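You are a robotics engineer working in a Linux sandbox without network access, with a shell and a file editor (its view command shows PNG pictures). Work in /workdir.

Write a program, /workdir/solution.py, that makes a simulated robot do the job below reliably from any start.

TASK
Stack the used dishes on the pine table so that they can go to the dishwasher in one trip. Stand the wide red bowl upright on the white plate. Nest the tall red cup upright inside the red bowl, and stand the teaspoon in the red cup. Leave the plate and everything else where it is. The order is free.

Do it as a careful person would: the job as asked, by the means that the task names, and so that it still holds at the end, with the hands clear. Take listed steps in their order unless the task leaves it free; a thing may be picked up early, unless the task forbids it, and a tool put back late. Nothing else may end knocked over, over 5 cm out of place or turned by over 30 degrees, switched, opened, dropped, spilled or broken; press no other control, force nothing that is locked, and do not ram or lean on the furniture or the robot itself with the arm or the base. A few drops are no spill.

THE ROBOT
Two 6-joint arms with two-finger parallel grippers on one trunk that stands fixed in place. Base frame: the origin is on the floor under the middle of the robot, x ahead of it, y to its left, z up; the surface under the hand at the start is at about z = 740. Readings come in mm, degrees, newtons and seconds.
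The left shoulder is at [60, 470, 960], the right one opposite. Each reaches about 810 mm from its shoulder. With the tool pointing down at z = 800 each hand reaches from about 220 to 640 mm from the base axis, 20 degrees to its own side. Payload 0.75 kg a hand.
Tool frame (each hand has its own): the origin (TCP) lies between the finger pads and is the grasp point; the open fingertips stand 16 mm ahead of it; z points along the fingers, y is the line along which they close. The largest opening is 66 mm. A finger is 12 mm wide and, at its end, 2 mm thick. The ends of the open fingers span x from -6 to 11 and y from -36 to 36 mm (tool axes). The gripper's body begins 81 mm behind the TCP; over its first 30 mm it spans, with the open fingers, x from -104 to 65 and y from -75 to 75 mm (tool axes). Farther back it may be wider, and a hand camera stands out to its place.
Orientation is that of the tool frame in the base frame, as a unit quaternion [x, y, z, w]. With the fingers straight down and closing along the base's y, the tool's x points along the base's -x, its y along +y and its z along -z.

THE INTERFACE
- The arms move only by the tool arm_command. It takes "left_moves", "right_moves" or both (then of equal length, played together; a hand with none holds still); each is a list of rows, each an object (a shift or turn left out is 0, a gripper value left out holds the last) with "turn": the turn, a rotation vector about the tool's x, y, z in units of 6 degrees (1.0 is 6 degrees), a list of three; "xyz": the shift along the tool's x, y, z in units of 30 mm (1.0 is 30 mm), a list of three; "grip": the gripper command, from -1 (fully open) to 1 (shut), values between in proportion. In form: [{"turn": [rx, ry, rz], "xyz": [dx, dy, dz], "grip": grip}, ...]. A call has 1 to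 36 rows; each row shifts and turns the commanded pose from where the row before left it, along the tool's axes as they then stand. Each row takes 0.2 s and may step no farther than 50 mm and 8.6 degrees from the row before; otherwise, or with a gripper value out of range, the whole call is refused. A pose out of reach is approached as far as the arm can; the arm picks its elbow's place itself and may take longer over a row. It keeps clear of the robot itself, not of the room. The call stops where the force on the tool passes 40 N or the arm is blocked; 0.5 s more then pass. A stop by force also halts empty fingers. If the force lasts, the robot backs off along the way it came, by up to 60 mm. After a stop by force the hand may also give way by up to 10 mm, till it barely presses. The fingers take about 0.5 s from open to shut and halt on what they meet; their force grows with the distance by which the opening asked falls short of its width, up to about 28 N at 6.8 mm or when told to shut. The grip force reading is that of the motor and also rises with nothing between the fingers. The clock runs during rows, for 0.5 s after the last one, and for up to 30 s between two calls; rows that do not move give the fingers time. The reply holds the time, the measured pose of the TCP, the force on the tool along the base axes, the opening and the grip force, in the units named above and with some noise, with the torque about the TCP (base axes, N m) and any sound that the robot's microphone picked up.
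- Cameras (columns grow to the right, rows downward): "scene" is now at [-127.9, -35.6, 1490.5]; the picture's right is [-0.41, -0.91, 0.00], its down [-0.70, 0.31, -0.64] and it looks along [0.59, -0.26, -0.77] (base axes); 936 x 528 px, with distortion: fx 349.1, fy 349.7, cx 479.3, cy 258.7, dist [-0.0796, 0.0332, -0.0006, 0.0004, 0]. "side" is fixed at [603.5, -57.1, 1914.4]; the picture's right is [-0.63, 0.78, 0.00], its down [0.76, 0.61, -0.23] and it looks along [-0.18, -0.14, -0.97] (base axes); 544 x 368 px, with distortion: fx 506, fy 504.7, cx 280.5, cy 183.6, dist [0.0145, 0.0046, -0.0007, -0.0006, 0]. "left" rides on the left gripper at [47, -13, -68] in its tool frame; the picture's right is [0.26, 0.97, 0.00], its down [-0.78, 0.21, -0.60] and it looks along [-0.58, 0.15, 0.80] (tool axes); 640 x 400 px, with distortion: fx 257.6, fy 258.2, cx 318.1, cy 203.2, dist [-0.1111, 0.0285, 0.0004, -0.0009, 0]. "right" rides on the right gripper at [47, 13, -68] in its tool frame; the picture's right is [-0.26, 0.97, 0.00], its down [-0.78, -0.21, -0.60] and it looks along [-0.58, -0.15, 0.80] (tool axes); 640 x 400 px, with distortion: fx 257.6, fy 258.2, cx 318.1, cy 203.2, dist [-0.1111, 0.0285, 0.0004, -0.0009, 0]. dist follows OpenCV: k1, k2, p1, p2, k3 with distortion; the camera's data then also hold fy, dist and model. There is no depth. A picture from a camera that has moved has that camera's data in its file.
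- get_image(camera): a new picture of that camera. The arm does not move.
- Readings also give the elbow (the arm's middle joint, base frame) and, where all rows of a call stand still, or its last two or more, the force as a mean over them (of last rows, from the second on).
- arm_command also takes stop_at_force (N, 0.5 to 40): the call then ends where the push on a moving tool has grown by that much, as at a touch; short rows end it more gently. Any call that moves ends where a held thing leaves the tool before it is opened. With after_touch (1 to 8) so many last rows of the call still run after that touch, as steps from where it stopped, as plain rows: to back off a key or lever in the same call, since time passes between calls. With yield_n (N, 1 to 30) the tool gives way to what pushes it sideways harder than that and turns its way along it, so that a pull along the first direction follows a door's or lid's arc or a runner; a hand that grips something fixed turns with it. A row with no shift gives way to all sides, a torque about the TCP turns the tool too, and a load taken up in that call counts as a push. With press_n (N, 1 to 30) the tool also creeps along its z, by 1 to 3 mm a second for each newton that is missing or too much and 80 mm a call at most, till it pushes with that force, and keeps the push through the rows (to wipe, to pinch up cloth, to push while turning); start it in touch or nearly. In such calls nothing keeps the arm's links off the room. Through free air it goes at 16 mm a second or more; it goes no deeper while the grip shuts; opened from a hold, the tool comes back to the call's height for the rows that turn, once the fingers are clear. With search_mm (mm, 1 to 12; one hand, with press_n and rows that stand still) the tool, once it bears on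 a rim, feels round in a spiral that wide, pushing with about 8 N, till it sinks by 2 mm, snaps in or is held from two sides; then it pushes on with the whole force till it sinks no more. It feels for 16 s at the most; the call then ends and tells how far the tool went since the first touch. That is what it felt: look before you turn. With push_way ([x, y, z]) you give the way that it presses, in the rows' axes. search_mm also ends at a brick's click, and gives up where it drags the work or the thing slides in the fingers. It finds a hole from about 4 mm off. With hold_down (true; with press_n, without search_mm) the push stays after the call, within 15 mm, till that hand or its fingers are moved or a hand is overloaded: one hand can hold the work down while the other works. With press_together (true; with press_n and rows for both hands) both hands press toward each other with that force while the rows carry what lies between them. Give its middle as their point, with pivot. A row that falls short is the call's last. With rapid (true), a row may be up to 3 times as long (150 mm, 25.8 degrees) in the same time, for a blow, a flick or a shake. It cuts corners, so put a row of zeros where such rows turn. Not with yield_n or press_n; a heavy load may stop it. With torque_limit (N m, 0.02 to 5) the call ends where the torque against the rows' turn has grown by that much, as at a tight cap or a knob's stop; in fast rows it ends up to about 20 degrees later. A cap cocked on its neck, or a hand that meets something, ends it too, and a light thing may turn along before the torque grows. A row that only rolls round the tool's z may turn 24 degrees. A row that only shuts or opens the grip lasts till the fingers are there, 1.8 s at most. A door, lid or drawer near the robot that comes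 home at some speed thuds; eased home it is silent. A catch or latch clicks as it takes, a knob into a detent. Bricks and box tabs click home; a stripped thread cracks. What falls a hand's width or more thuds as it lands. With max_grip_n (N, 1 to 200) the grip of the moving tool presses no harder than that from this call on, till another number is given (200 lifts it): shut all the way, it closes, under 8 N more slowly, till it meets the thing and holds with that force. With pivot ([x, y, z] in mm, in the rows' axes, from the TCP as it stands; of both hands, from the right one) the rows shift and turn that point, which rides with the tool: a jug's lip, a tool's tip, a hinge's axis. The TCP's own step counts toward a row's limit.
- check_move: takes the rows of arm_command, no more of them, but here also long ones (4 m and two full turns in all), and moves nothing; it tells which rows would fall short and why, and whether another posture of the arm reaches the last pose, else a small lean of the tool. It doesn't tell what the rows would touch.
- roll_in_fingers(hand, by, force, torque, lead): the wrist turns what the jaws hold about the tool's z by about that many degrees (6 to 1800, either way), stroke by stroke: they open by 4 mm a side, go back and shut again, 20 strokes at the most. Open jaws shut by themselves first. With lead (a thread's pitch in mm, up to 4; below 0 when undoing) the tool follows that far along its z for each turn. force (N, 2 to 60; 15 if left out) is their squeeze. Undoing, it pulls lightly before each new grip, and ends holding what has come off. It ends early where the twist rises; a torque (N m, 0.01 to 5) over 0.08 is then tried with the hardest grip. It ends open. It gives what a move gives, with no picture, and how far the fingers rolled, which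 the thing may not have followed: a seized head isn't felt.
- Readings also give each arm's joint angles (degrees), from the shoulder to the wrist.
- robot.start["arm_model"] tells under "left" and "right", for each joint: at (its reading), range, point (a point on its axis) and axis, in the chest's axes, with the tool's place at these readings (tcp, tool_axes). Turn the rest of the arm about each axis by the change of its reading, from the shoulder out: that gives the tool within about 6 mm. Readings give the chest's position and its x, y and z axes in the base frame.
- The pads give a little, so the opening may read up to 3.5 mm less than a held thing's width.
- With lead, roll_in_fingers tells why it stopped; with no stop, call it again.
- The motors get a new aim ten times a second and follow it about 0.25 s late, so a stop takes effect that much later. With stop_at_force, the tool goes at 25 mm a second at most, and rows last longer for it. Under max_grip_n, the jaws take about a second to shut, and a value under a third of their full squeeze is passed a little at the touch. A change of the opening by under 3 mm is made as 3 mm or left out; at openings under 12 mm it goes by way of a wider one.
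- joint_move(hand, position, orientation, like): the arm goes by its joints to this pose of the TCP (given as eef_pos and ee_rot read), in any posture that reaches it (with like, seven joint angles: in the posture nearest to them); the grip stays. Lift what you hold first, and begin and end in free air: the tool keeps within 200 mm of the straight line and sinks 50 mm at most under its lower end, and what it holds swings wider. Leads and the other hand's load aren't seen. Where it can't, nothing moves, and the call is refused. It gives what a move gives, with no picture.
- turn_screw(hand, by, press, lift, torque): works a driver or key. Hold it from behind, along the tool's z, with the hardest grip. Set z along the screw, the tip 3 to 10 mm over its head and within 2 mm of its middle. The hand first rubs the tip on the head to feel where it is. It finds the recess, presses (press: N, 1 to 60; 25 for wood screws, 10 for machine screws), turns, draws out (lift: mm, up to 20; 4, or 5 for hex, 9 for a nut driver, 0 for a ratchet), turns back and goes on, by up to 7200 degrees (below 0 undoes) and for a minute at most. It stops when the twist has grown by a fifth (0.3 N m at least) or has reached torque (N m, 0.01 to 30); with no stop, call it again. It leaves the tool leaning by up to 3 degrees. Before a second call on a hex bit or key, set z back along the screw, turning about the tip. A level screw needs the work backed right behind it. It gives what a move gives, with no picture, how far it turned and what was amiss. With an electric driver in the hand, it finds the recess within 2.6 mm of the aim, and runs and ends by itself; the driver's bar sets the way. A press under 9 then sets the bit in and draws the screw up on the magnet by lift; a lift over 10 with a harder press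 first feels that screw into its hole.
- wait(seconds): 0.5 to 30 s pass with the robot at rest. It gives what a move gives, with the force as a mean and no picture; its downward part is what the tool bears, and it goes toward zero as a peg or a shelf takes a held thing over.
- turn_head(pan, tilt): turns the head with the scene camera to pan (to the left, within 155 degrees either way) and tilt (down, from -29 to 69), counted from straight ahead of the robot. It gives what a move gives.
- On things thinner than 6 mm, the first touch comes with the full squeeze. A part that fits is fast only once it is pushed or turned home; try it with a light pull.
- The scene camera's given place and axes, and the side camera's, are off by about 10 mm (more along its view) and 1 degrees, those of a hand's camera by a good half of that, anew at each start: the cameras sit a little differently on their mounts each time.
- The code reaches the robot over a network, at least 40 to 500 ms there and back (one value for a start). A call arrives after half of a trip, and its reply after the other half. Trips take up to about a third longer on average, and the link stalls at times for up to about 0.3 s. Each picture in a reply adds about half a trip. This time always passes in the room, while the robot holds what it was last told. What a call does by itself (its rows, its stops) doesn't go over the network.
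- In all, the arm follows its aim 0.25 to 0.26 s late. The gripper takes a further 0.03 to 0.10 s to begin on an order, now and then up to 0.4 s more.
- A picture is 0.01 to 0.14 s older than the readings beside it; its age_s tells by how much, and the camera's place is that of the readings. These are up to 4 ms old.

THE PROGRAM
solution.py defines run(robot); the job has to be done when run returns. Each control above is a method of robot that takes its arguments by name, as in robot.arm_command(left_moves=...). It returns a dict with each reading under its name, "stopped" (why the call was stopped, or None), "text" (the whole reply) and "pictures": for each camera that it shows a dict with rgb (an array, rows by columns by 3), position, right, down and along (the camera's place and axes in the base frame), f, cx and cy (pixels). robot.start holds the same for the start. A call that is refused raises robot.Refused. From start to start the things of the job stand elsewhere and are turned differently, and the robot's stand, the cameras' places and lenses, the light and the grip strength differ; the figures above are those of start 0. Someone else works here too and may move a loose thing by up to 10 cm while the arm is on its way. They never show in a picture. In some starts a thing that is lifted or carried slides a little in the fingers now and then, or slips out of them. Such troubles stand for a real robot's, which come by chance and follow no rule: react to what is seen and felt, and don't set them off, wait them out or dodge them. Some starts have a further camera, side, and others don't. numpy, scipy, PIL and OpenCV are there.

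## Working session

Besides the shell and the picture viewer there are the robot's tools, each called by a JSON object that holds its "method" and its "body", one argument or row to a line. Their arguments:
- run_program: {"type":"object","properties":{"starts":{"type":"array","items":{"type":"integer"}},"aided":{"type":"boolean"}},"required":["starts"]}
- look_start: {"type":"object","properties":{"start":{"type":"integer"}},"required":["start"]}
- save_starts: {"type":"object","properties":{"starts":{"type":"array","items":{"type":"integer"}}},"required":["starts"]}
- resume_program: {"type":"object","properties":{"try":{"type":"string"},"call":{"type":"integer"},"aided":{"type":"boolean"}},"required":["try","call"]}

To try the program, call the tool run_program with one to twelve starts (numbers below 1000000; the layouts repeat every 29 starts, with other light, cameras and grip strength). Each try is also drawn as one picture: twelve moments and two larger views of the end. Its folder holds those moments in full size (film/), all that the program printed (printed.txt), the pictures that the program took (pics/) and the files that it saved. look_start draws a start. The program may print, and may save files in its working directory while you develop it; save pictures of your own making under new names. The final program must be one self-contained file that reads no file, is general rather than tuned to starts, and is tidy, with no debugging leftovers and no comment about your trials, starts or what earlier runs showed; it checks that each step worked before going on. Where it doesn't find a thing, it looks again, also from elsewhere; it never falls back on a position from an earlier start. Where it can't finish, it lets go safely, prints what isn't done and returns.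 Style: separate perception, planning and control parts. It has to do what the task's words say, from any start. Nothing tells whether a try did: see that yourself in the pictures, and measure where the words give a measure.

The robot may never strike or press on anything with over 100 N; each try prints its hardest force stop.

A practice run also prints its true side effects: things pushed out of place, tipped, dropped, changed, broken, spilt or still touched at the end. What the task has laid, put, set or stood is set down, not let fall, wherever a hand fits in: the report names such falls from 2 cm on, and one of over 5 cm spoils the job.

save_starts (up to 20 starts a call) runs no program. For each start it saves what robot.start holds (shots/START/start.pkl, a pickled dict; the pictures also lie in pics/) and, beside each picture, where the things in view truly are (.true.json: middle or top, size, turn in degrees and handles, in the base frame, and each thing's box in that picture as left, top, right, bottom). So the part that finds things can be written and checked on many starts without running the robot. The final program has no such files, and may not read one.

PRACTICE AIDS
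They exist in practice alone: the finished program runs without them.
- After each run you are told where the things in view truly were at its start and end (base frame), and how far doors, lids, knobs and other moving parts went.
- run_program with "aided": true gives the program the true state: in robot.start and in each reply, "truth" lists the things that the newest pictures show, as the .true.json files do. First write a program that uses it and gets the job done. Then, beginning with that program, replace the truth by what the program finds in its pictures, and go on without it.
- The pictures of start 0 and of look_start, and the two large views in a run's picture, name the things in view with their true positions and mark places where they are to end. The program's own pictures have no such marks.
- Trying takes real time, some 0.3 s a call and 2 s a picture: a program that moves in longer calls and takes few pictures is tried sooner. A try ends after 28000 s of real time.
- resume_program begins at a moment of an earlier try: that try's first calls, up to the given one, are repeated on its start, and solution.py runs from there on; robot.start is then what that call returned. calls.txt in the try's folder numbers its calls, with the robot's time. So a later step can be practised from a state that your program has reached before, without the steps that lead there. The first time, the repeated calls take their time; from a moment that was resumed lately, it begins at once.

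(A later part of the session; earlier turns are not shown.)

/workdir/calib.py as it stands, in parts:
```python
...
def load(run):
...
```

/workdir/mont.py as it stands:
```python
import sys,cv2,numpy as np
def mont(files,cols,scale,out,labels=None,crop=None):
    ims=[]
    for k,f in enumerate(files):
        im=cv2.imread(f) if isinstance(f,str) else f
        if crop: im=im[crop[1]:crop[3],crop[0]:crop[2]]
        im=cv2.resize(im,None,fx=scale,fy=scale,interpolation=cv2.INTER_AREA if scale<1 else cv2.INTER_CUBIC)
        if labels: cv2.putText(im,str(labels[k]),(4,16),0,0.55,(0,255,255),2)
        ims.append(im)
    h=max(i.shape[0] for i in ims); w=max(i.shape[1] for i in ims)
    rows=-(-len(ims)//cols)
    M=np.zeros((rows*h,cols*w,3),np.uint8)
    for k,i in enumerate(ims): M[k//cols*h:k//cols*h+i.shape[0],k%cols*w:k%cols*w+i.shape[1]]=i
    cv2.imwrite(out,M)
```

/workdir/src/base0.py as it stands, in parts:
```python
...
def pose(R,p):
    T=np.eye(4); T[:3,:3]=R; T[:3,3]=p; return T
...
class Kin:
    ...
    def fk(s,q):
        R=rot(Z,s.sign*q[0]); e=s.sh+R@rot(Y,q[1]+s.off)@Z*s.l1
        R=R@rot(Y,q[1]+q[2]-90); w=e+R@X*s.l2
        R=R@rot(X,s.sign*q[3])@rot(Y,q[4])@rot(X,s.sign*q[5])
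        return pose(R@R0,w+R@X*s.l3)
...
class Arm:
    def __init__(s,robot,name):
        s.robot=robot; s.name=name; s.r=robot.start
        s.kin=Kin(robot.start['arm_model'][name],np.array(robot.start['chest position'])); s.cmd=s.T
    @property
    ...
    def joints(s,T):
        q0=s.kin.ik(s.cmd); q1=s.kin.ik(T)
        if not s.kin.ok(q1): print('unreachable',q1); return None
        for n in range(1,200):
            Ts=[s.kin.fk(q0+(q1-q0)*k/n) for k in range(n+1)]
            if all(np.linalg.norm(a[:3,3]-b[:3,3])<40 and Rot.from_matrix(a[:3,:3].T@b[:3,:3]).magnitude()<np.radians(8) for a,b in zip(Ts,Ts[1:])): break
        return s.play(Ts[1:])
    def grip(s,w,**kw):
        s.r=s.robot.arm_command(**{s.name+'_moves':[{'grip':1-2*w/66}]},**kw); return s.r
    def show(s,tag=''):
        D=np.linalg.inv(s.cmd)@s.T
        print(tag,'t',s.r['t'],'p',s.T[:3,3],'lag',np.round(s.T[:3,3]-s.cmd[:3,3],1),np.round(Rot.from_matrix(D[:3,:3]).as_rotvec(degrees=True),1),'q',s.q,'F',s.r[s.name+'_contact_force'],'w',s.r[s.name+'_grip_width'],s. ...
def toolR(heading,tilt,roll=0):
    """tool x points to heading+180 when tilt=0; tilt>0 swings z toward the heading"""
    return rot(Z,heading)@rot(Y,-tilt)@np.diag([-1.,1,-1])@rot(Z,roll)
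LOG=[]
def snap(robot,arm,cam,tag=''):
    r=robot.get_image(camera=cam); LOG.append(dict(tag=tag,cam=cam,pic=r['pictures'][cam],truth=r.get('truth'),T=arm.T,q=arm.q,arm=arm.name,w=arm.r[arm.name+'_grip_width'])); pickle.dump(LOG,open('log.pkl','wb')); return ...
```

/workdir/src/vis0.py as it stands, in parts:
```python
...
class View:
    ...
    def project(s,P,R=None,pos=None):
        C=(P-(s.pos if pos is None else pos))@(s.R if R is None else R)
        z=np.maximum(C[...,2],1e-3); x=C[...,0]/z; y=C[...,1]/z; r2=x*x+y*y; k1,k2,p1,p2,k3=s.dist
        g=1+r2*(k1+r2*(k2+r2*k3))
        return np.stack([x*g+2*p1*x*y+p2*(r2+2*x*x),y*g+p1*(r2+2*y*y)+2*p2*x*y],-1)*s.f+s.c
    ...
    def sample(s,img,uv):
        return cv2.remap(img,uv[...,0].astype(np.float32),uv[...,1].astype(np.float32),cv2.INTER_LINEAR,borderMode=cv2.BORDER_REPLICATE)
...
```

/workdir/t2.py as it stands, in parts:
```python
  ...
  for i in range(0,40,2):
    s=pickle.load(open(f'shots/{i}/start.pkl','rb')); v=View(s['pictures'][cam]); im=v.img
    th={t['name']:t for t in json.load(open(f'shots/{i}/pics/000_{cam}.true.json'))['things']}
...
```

```bash
cd /workdir && cat runs/006_start0/out.txt; tail -22 runs/006_start3/out.txt
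```

```text
right step 30 to 960: [0.5 0.1 8.6] [ 0.  -0.4 -0.9 -0.1  1.1 -0.1] F[1.0, 0.9, 6.7] wait [0.3 0.  7. ] wait [0.2 0.  6.5] zeros [0.3 0.1 6.3]
right step 30 to 1060: [ -0.8  -0.4 -11.4] [ 0.1  0.7  0.9 -0.3 -0.2  0.3] F[-4.7, -1.8, -7.6] wait [-0.7 -0.3 -9.9] wait [-0.5 -0.4 -9.4] zeros [-0.4 -0.4 -8.9]
right step 10 to 960: [0.9 0.1 7.5] [ 0.  -0.3 -0.9 -0.1  1.  -0.2] F[0.9, 1.4, 6.7] wait [ 0.6 -0.2  5.3] wait [ 0.4 -0.5  4.7] zeros [ 0.3 -0.6  4.3]
right step 10 to 1060: [ 0.  -0.5 -8.9] [ 0.   0.7  0.5 -0.3 -0.   0.1] F[-8.4, -3.5, -7.8] wait [ 0.7 -0.3 -6.2] wait [ 0.8 -0.3 -5.8] zeros [ 0.9 -0.4 -5.5]
right step 4 to 960: [2.3 0.5 6.9] [ 0.  -0.  -1.2 -0.1  1.1 -0. ] F[1.5, -0.3, 6.4] wait [2.  0.2 5.3] wait [1.4 0.3 4.8] zeros [1.3 0.3 4.3]
right step 4 to 1060: [ 0.9  0.2 -7.3] [ 0.1  0.9 -0.3 -0.3  0.5  0.2] F[-9.9, -4.0, -7.9] wait [ 1.1  0.1 -6.4] wait [ 1.2  0.3 -5.9] zeros [ 1.3  0.4 -5.6]
stepwise down
1050 [ 1.5  0.4 -6.4] [ 0.   1.1 -0.8 -0.3  0.8  0.1] [14.2, 7.7, 6.5]
1040 [ 1.5  0.5 -6.5] [ 0.1  1.4 -1.  -0.3  1.   0.1] [15.0, 6.2, 5.7]
1030 [ 1.5  0.5 -8.4] [ 0.1  1.4 -0.7 -0.2  0.8  0. ] [14.6, 7.5, 5.4]
1020 [ 0.8  0.1 -9.3] [ 0.   1.4 -0.6 -0.2  0.7 -0.1] [16.4, 8.0, 4.9]
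1010 [ 1.   0.4 -7.4] [ 0.   1.3 -0.7 -0.2  0.8 -0. ] [13.9, 7.5, 4.4]
1000 [ 0.4 -0.1 -7.4] [ 0.   1.1 -0.5 -0.2  0.7 -0.1] [14.7, 6.6, 3.6]
990 [ 0.5 -0.1 -4.6] [ 0.   0.9 -0.6 -0.2  0.8 -0. ] [11.5, 5.2, 3.8]
980 [ 0.  -0.2 -2.7] [ 0.   0.6 -0.5 -0.2  0.8 -0.1] [10.2, 5.1, 3.7]
970 [-0.5 -0.5 -0.7] [ 0.   0.3 -0.4 -0.1  0.7 -0. ] [8.1, 2.9, 4.8]
960 [-0.6 -0.3  2.9] [ 0.1 -0.1 -0.4 -0.1  0.8  0.1] [5.6, 2.0, 4.4]
closed loop
1040 [ -0.4  -0.1 -12.8] [0.2 0.5 2.1] [0.3 0.5 2.3] [0.6 0.6 2.2] [ 0.2  0.4 -2.5] [ 0.   0.3 -2.8] [ 0.7  1.8 -9.8]
1000 [-0.1 -0.3 -5.8] [-1.  -0.8 -5.1] [-0.5 -0.5 -1.7] [-0.6 -0.2 -0.2] [0.2 0.2 2. ] [0.3 0.3 2.2] [-1.3 -1.  -6.4]
970 [-0.5 -0.3  2.2] [-0.2 -0.1  1.3] [-0.1 -0.1  1.2] [0.7 0.1 1.3] [ 0.6  0.1 -0.2] [ 0.   0.2 -0.9] [ 0.4 -0.   3.7]
960 [-0.2 -0.4  5.3] [0.3 0.  2.9] [ 0.2 -0.2  1. ] [-0.3 -0.3  0.1] [-0.2  0.1 -0.3] [-0.2  0.  -1. ] [-0.4 -0.6  6.2]
left step 30 to 960: [1.6 1.  7.5] [-0.1 -0.2 -1.  -0.3  1.1 -0.2] F[4.0, -1.9, 7.0] wait [1.3 1.3 5.9] wait [1.2 1.5 5.3] zeros [1.2 1.5 4.7]
left step 30 to 1060: [ 1.5  1.1 -8.4] [ 0.   1.  -0.1 -0.5  0.3  0.2] F[-13.0, 6.9, -9.1] wait [ 1.9  0.9 -6.6] wait [ 2.   0.6 -6.1] zeros [ 2.1  0.3 -5.7]
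left step 10 to 960: [ 1.6 -0.1  6.1] [ 0.  -0.1 -0.9 -0.3  0.9 -0.1] F[4.0, -2.9, 7.2] wait [ 1.4 -0.2  4.7] wait [1.1 0.2 4.1] zeros [1.  0.2 3.6]
left step 10 to 1060: [  1.    0.3 -10.3] [ 0.1  1.1  0.1 -0.5  0.3  0.3] F[-11.9, 5.7, -11.3] wait [ 1.2  0.  -9.2] wait [ 1.   0.  -8.7] zeros [ 1.1 -0.1 -8.3]
left step 4 to 960: [ 1.7 -0.5  5.1] [ 0.1 -0.  -0.9 -0.3  0.8 -0. ] F[4.2, -1.7, 7.4] wait [ 1.4 -0.3  4.1] wait [1.4 0.1 3.4] zeros [1.3 0.2 2.9]
left step 4 to 1060: [  0.9   0.3 -11.2] [ 0.1  1.1  0.1 -0.5  0.3  0.3] F[-10.3, 5.9, -9.7] wait [  1.1  -0.2 -10.3] wait [ 1.1 -0.3 -9.4] zeros [ 1.1 -0.5 -9. ]
stepwise down
1050 [ 2.6 -1.  -5.2] [ 0.2  1.3 -1.3 -0.5  0.9  0.2] [14.5, -6.8, 8.5]
1040 [ 1.9 -0.9 -7.8] [ 0.2  1.5 -1.  -0.5  0.9  0.2] [16.1, -7.7, 8.0]
1030 [ 1.5 -0.5 -8.7] [ 0.2  1.5 -0.8 -0.4  0.8  0.1] [18.0, -9.0, 7.3]
1020 [ 1.7 -0.8 -8.1] [ 0.1  1.4 -0.8 -0.4  0.8  0. ] [15.8, -8.3, 6.3]
1010 [ 1.  -0.3 -8.7] [ 0.1  1.3 -0.6 -0.4  0.7 -0. ] [16.6, -9.5, 5.6]
1000 [ 0.6 -0.2 -7.3] [ 0.1  1.1 -0.6 -0.4  0.6  0. ] [15.5, -7.4, 4.9]
990 [ 0.1 -0.3 -5.5] [ 0.1  0.9 -0.5 -0.4  0.7 -0. ] [13.9, -6.9, 5.7]
980 [ 0.5  0.  -2. ] [ 0.1  0.6 -0.7 -0.4  0.8  0. ] [9.9, -5.3, 5.8]
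970 [-0.3  0.3  0.2] [ 0.1  0.3 -0.5 -0.3  0.7 -0. ] [9.6, -5.0, 6.6]
960 [ 0.5 -0.2  4.6] [ 0.1 -0.1 -0.6 -0.3  0.9 -0.1] [5.2, -3.2, 7.2]
closed loop
1040 [ -0.3   0.5 -15.8] [ 0.   0.4 -0.7] [0.2 0.6 0.4] [0.3 0.5 0.8] [0.3 0.2 1.2] [ 0.1 -0.3  1.5] [ 0.5  1.5 -9.8]
1000 [ 0.7 -0.9 -5.5] [-0.3 -0.5 -6.2] [-1.7  1.1 -5.1] [-0.9  1.   0.8] [0.4 0.5 3.2] [0.9 0.2 3.6] [-0.5  1.2 -6.6]
970 [-0.4  0.4  0.8] [-0.3  0.4 -0.1] [-0.3  0.4 -0.3] [-0.3  0.4 -0.3] [-0.3  0.4 -0.3] [-0.2  0.3 -0.2] [-1.5  1.9 -0.4]
960 [0.3 0.1 4.6] [0.4 0.  2.1] [-0.1  0.2 -0.1] [-0.3  0.2 -0.4] [-0.4  0.5 -0.6] [-0.5  0.5 -0.9] [-0.6  1.3  3.6]
left step 30 to 960: [1.1 1.6 1.1] [ 0.   0.1 -0.3 -0.8  0.3 -0.1] F[1.8, -0.5, 6.5] wait [ 1.   1.7 -0.4] wait [ 0.9  1.6 -1.2] zeros [ 0.8  1.7 -1.7]
left step 30 to 1060: [  2.3   1.9 -14.7] [ 0.1  1.2  0.7 -1.  -0.5  0.2] F[-6.9, 4.8, -7.1] wait [  2.7   1.6 -12.5] wait [  2.8   1.2 -11.7] zeros [  2.8   1.1 -11.3]
left step 10 to 960: [-0.1  1.2 -1.5] [ 0.1  0.1  0.  -0.8  0.2 -0.1] F[4.0, -2.8, 5.3] wait [-0.3  1.5 -2.4] wait [-0.5  1.8 -2.9] zeros [-0.4  2.1 -3.3]
left step 10 to 1060: [  0.4   1.2 -17.4] [ 0.2  1.2  1.2 -1.  -0.5  0.4] F[-3.5, 2.1, -8.0] wait [  0.3   0.9 -16.3] wait [  0.3   0.9 -15.7] zeros [  0.2   1.  -15. ]
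left step 4 to 960: [0.9 0.5 0.8] [ 0.2  0.1 -0.3 -0.8  0.2  0. ] F[2.5, -0.7, 6.8] wait [ 0.6  0.5 -0.5] wait [ 0.5  0.8 -1.5] zeros [ 0.6  0.9 -1.8]
left step 4 to 1060: [  1.2   0.7 -15.2] [ 0.3  1.3  0.7 -1.  -0.3  0.4] F[-4.5, 2.1, -7.0] wait [  1.    0.4 -14.2] wait [  1.1   0.2 -13.4] zeros [  1.1   0.  -13. ]
stepwise down
1050 [  1.3  -0.1 -12.5] [ 0.3  1.4 -0.  -1.   0.2  0.3] [15.2, -7.6, 6.9]
1040 [  1.   -1.  -13.6] [ 0.4  1.5  0.1 -1.   0.   0.3] [15.4, -7.7, 5.6]
1030 [  0.7  -1.1 -13.3] [ 0.4  1.6 -0.  -1.   0.2  0.2] [14.6, -7.7, 5.4]
1020 [ -0.2  -0.7 -14.7] [ 0.4  1.5  0.2 -0.9  0.1  0.2] [16.6, -8.5, 4.5]
1010 [ -0.1  -0.8 -12.6] [ 0.4  1.3  0.1 -0.9  0.1  0.1] [14.3, -6.6, 5.0]
1000 [ -0.3  -0.6 -11.5] [ 0.4  1.2  0.1 -0.9  0.1  0.2] [13.3, -6.0, 3.6]
990 [-0.2 -0.9 -8. ] [ 0.4  0.9 -0.1 -0.9  0.3  0.1] [10.1, -5.6, 4.9]
980 [-0.7  0.  -6.1] [ 0.3  0.7  0.  -0.9  0.2  0. ] [8.7, -5.4, 4.1]
970 [-0.9  0.1 -3.7] [ 0.3  0.3  0.1 -0.8  0.2  0.1] [5.8, -2.3, 5.3]
960 [-1.   0.3  0. ] [ 0.3  0.   0.  -0.8  0.3  0.1] [2.7, -2.4, 6.2]
closed loop
1040 [  0.3   0.5 -16.7] [ 0.1 -0.3 -0.1] [ 0.2 -0.4  0.5] [ 0.3 -0.5  0.8] [ 0.4 -0.6  0.9] [ 0.4 -0.6  0.6] [  1.4  -1.6 -11.1]
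1000 [ -1.   -0.4 -11.4] [-0.9 -0.3 -5.8] [-0.7 -0.3 -1.1] [0.  0.7 0.9] [0.2 0.7 1.3] [0.5 0.4 1.5] [ -1.4   0.7 -11.4]
970 [-0.9  0.7 -3.2] [-1.6  1.  -3.9] [-0.9  0.7  0.4] [ 0.7 -0.1  1.4] [ 0.8 -0.2  1.6] [ 0.8 -0.2  1.4] [-0.7  1.5 -1.6]
960 [-2.3  0.9 -2.2] [-1.7  0.8 -1.5] [0.3 0.  0. ] [ 0.6 -0.1  0.1] [ 0.8 -0.1  0.2] [ 0.8 -0.1  0.1] [-1.   1.1 -2.6]
```

```bash
cd /workdir
cat > src/exp4.py <<'E'
def run(robot):
    import sys; sys.stdout=open('out.txt','w')
    np.set_printoptions(suppress=True,precision=1,linewidth=200)
    R=Arm(robot,'right'); L=Arm(robot,'left')
    # left camera looks along -y, roughly level, at the right hand
    Rm=toolR(-90,62); L.joints(pose(Rm,[400,120,1000])); L.show()
    for roll in (0,90,150,-90):
        R.joints(pose(toolR(45,0,roll-45),[400,-90,1010])); R.show()
        for w in (66,8):
            R.grip(w); snap(robot,L,'left',f'{roll} {w}'); LOG[-1]['other']=(R.T,R.q)
    snap(robot,L,'scene'); snap(robot,L,'side')
    R.grip(66)
    L.joints(pose(toolR(0,0),[400,470,1100]))
    for x in (260,220,200,180,160,140,100):
        R.joints(pose(toolR(45,0,0),[x,-150,1000]))
        r=robot.check_move(right_moves=[{'xyz':[0,0,10/30]}]*25); print(x,r['text'][:300])
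    pickle.dump(LOG,open('log.pkl','wb'))
    sys.stdout.flush()
E
cat src/base0.py src/exp4.py > solution.py
```

```text
(no output)
```

{"method": "run_program", "body": {
  "starts": [0],
  "aided": true
}}

```text
start 0: the program ran to its end; ended at 48 s after 39 calls; force stops 0; side effects: none; picture: runs/007_start0/film.png
truly, at the start (base frame, mm): red bowl middle [544.0, -100.0, 785.0], turned -105.0 degrees; side plate middle [333.0, -312.0, 750.0], turned -75.0 degrees; red cup middle [590.0, -322.0, 813.0], turned -136.0 degrees; teaspoon middle [269.0, -46.0, 747.0], turned -169.0 degrees; sponge middle [655.0, 310.0, 756.0]
truly, at the end (base frame, mm): red bowl middle [544.0, -100.0, 785.0], turned -105.0 degrees; side plate middle [333.0, -312.0, 750.0], turned -75.0 degrees; red cup middle [590.0, -322.0, 813.0], turned -136.0 degrees; teaspoon middle [269.0, -46.0, 747.0], turned -169.0 degrees; sponge middle [655.0, 310.0, 756.0]
```

```bash
cd /workdir && tail -7 runs/007_start0/out.txt; python3 -c "
from mont import *
import pickle
L=pickle.load(open('runs/007_start0/log.pkl','rb'))
ims=[((l['pic']['rgb'][::-1,::-1,::-1]/255.)**0.6*255).astype('uint8') for l in L if l['cam']=='left']
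mont(ims,4,1.4,'v/a.png',[l['tag'] for l in L],crop=(150,0,500,400))
"
```

```text
260 every row is in reach
220 right hand would fall short: row 20, 21, 22, 23, 24, 25 (row 20: the arm would meet the robot's body; short by 10.0 mm and 0.0 degrees; no clear posture reaches the last pose from here; it does with the tool turned by [-21.0, 21.0, 0.0] degrees about the base axes)
200 right hand would fall short: row 16, 17, 18, 19, 20, 21, 22, 23, 24, 25 (row 16: the arm would meet the robot's body; short by 10.0 mm and 0.0 degrees; no clear posture reaches the last pose from here)
180 right hand would fall short: row 16, 17, 18, 19, 20, 21, 22, 23, 24, 25 (row 16: the arm would meet the robot's body; short by 10.0 mm and 0.0 degrees; no clear posture reaches the last pose from here)
160 right hand would fall short: row 16, 17, 18, 19, 20, 21, 22, 23, 24, 25 (row 16: the arm would meet the robot's body; short by 10.0 mm and 0.0 degrees; no clear posture reaches the last pose from here)
140 right hand would fall short: row 16, 17, 18, 19, 20, 21, 22, 23, 24, 25 (row 16: the arm would meet the robot's body; short by 8.0 mm and 0.0 degrees; no clear posture reaches the last pose from here)
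100 right hand would fall short: row 16, 17, 18, 19, 20, 21, 22, 23, 24, 25 (row 16: the arm would meet the robot's body; short by 10.0 mm and 0.0 degrees; no clear posture reaches the last pose from here)
```

View /workdir/v/a.png

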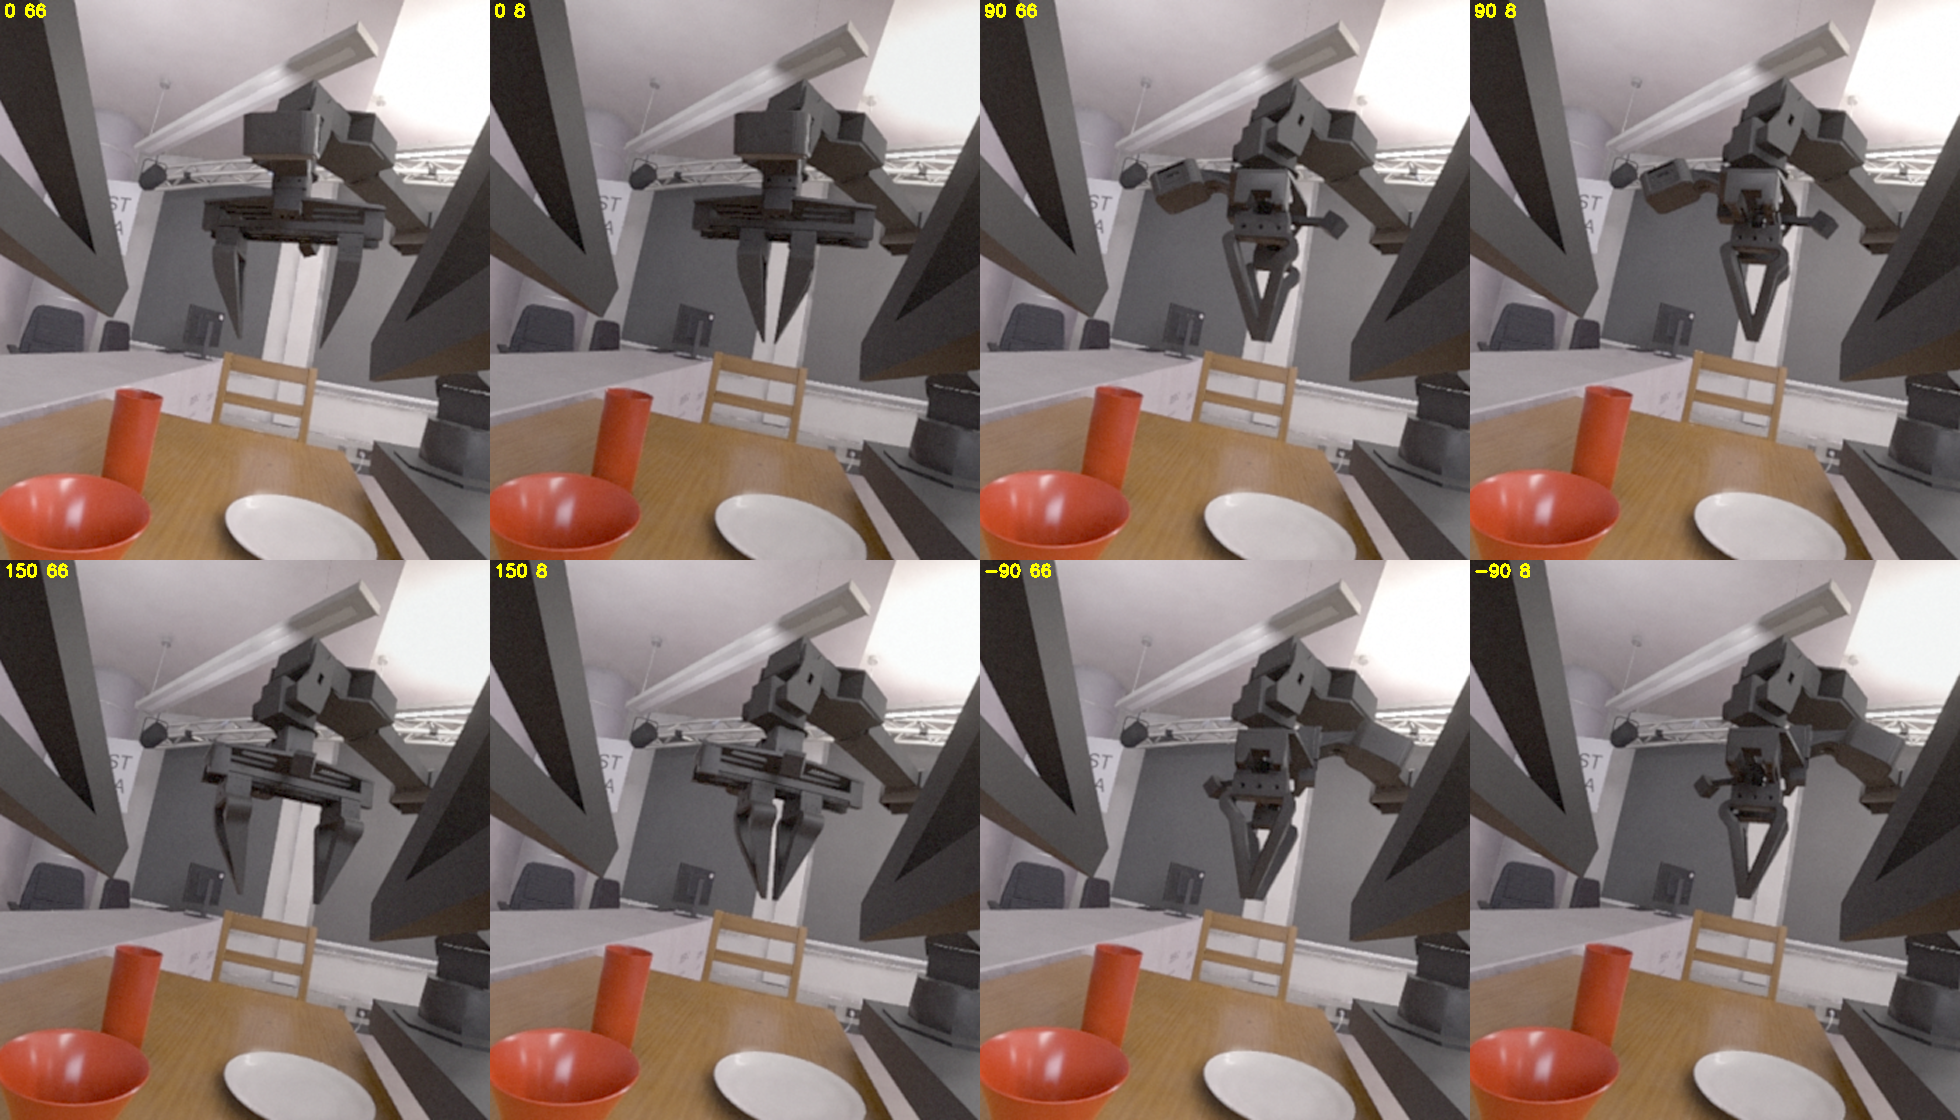

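```bash
cd /workdir && cat > t3.py <<'E'
import sys,pickle; sys.path.insert(0,'src')
from base0 import *; from vis0 import *; from mont import *
np.set_printoptions(suppress=True,precision=1,linewidth=200)
L=pickle.load(open('runs/007_start0/log.pkl','rb')); m=pickle.load(open('shots/0/start.pkl','rb'))['arm_model']
kr=Kin(m['right'],np.array([0,0,960.])); kl=Kin(m['left'],np.array([0,0,960.]))
sg=np.array([-1,1,1,-1,1,-1])
ims=[]
for i,ax in((3,0),(7,0),(1,1)):
    l=L[i]; v=View(l['pic']); Tl=kl.fk(l['q']+sg*np.array([0.93,-0.38,0.1,-2.31,0.7,3.34])); D=Tl@np.linalg.inv(l['T'])
    v.R=D[:3,:3]@v.R; v.pos=D[:3,:3]@v.pos+D[:3,3]+Tl[:3,:3]@[-3.1,1,3.2]
    T=kr.fk(l['other'][1]+[-1.2,0.5,-1.5,2.6,3.5,4.1]); T[:3,3]+=[4,-2,0]
    a,z=np.meshgrid(np.arange(-130,110,.4),np.arange(-240,40,.4)); P=T[:3,3]+a[...,None]*T[:3,ax]+z[...,None]*T[:3,2]
    im=((v.sample(v.img,v.project(P))[:,:,::-1]/255)**.5*255).astype(np.uint8).copy()
    for g in range(-120,110,20):
        x=int((g+130)/.4); im[::3,x]=(0,255,255) if g else (0,0,255); cv2.putText(im,str(g),(x-12,690),0,.4,(255,0,0),1)
    for g in range(-240,40,20):
        y=int((g+240)/.4); im[y,::3]=(0,255,255) if g else (0,0,255); cv2.putText(im,str(g),(0,y),0,.4,(255,0,0),1)
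    ims.append(im)
mont(ims,3,1,'v/a.png')
for i in range(0,12,2):
    s=pickle.load(open(f'shots/{i}/start.pkl','rb')); v=View(s['pictures']['scene']); o=[]
    for y in(-250,0,250):
        x=np.arange(60,260,1.); c=v.sample(v.img,v.project(np.c_[x,0*x+y,0*x+833][None]))[0]; o.append(x[np.argmax(c[:,0]-c[:,2]>20)])
    print(i,o)
E
python3 t3.py
```

```text
0 [np.float64(195.0), np.float64(196.0), np.float64(197.0)]
2 [np.float64(187.0), np.float64(191.0), np.float64(193.0)]
4 [np.float64(192.0), np.float64(192.0), np.float64(60.0)]
6 [np.float64(60.0), np.float64(195.0), np.float64(205.0)]
8 [np.float64(200.0), np.float64(196.0), np.float64(191.0)]
10 [np.float64(183.0), np.float64(182.0), np.float64(188.0)]
```

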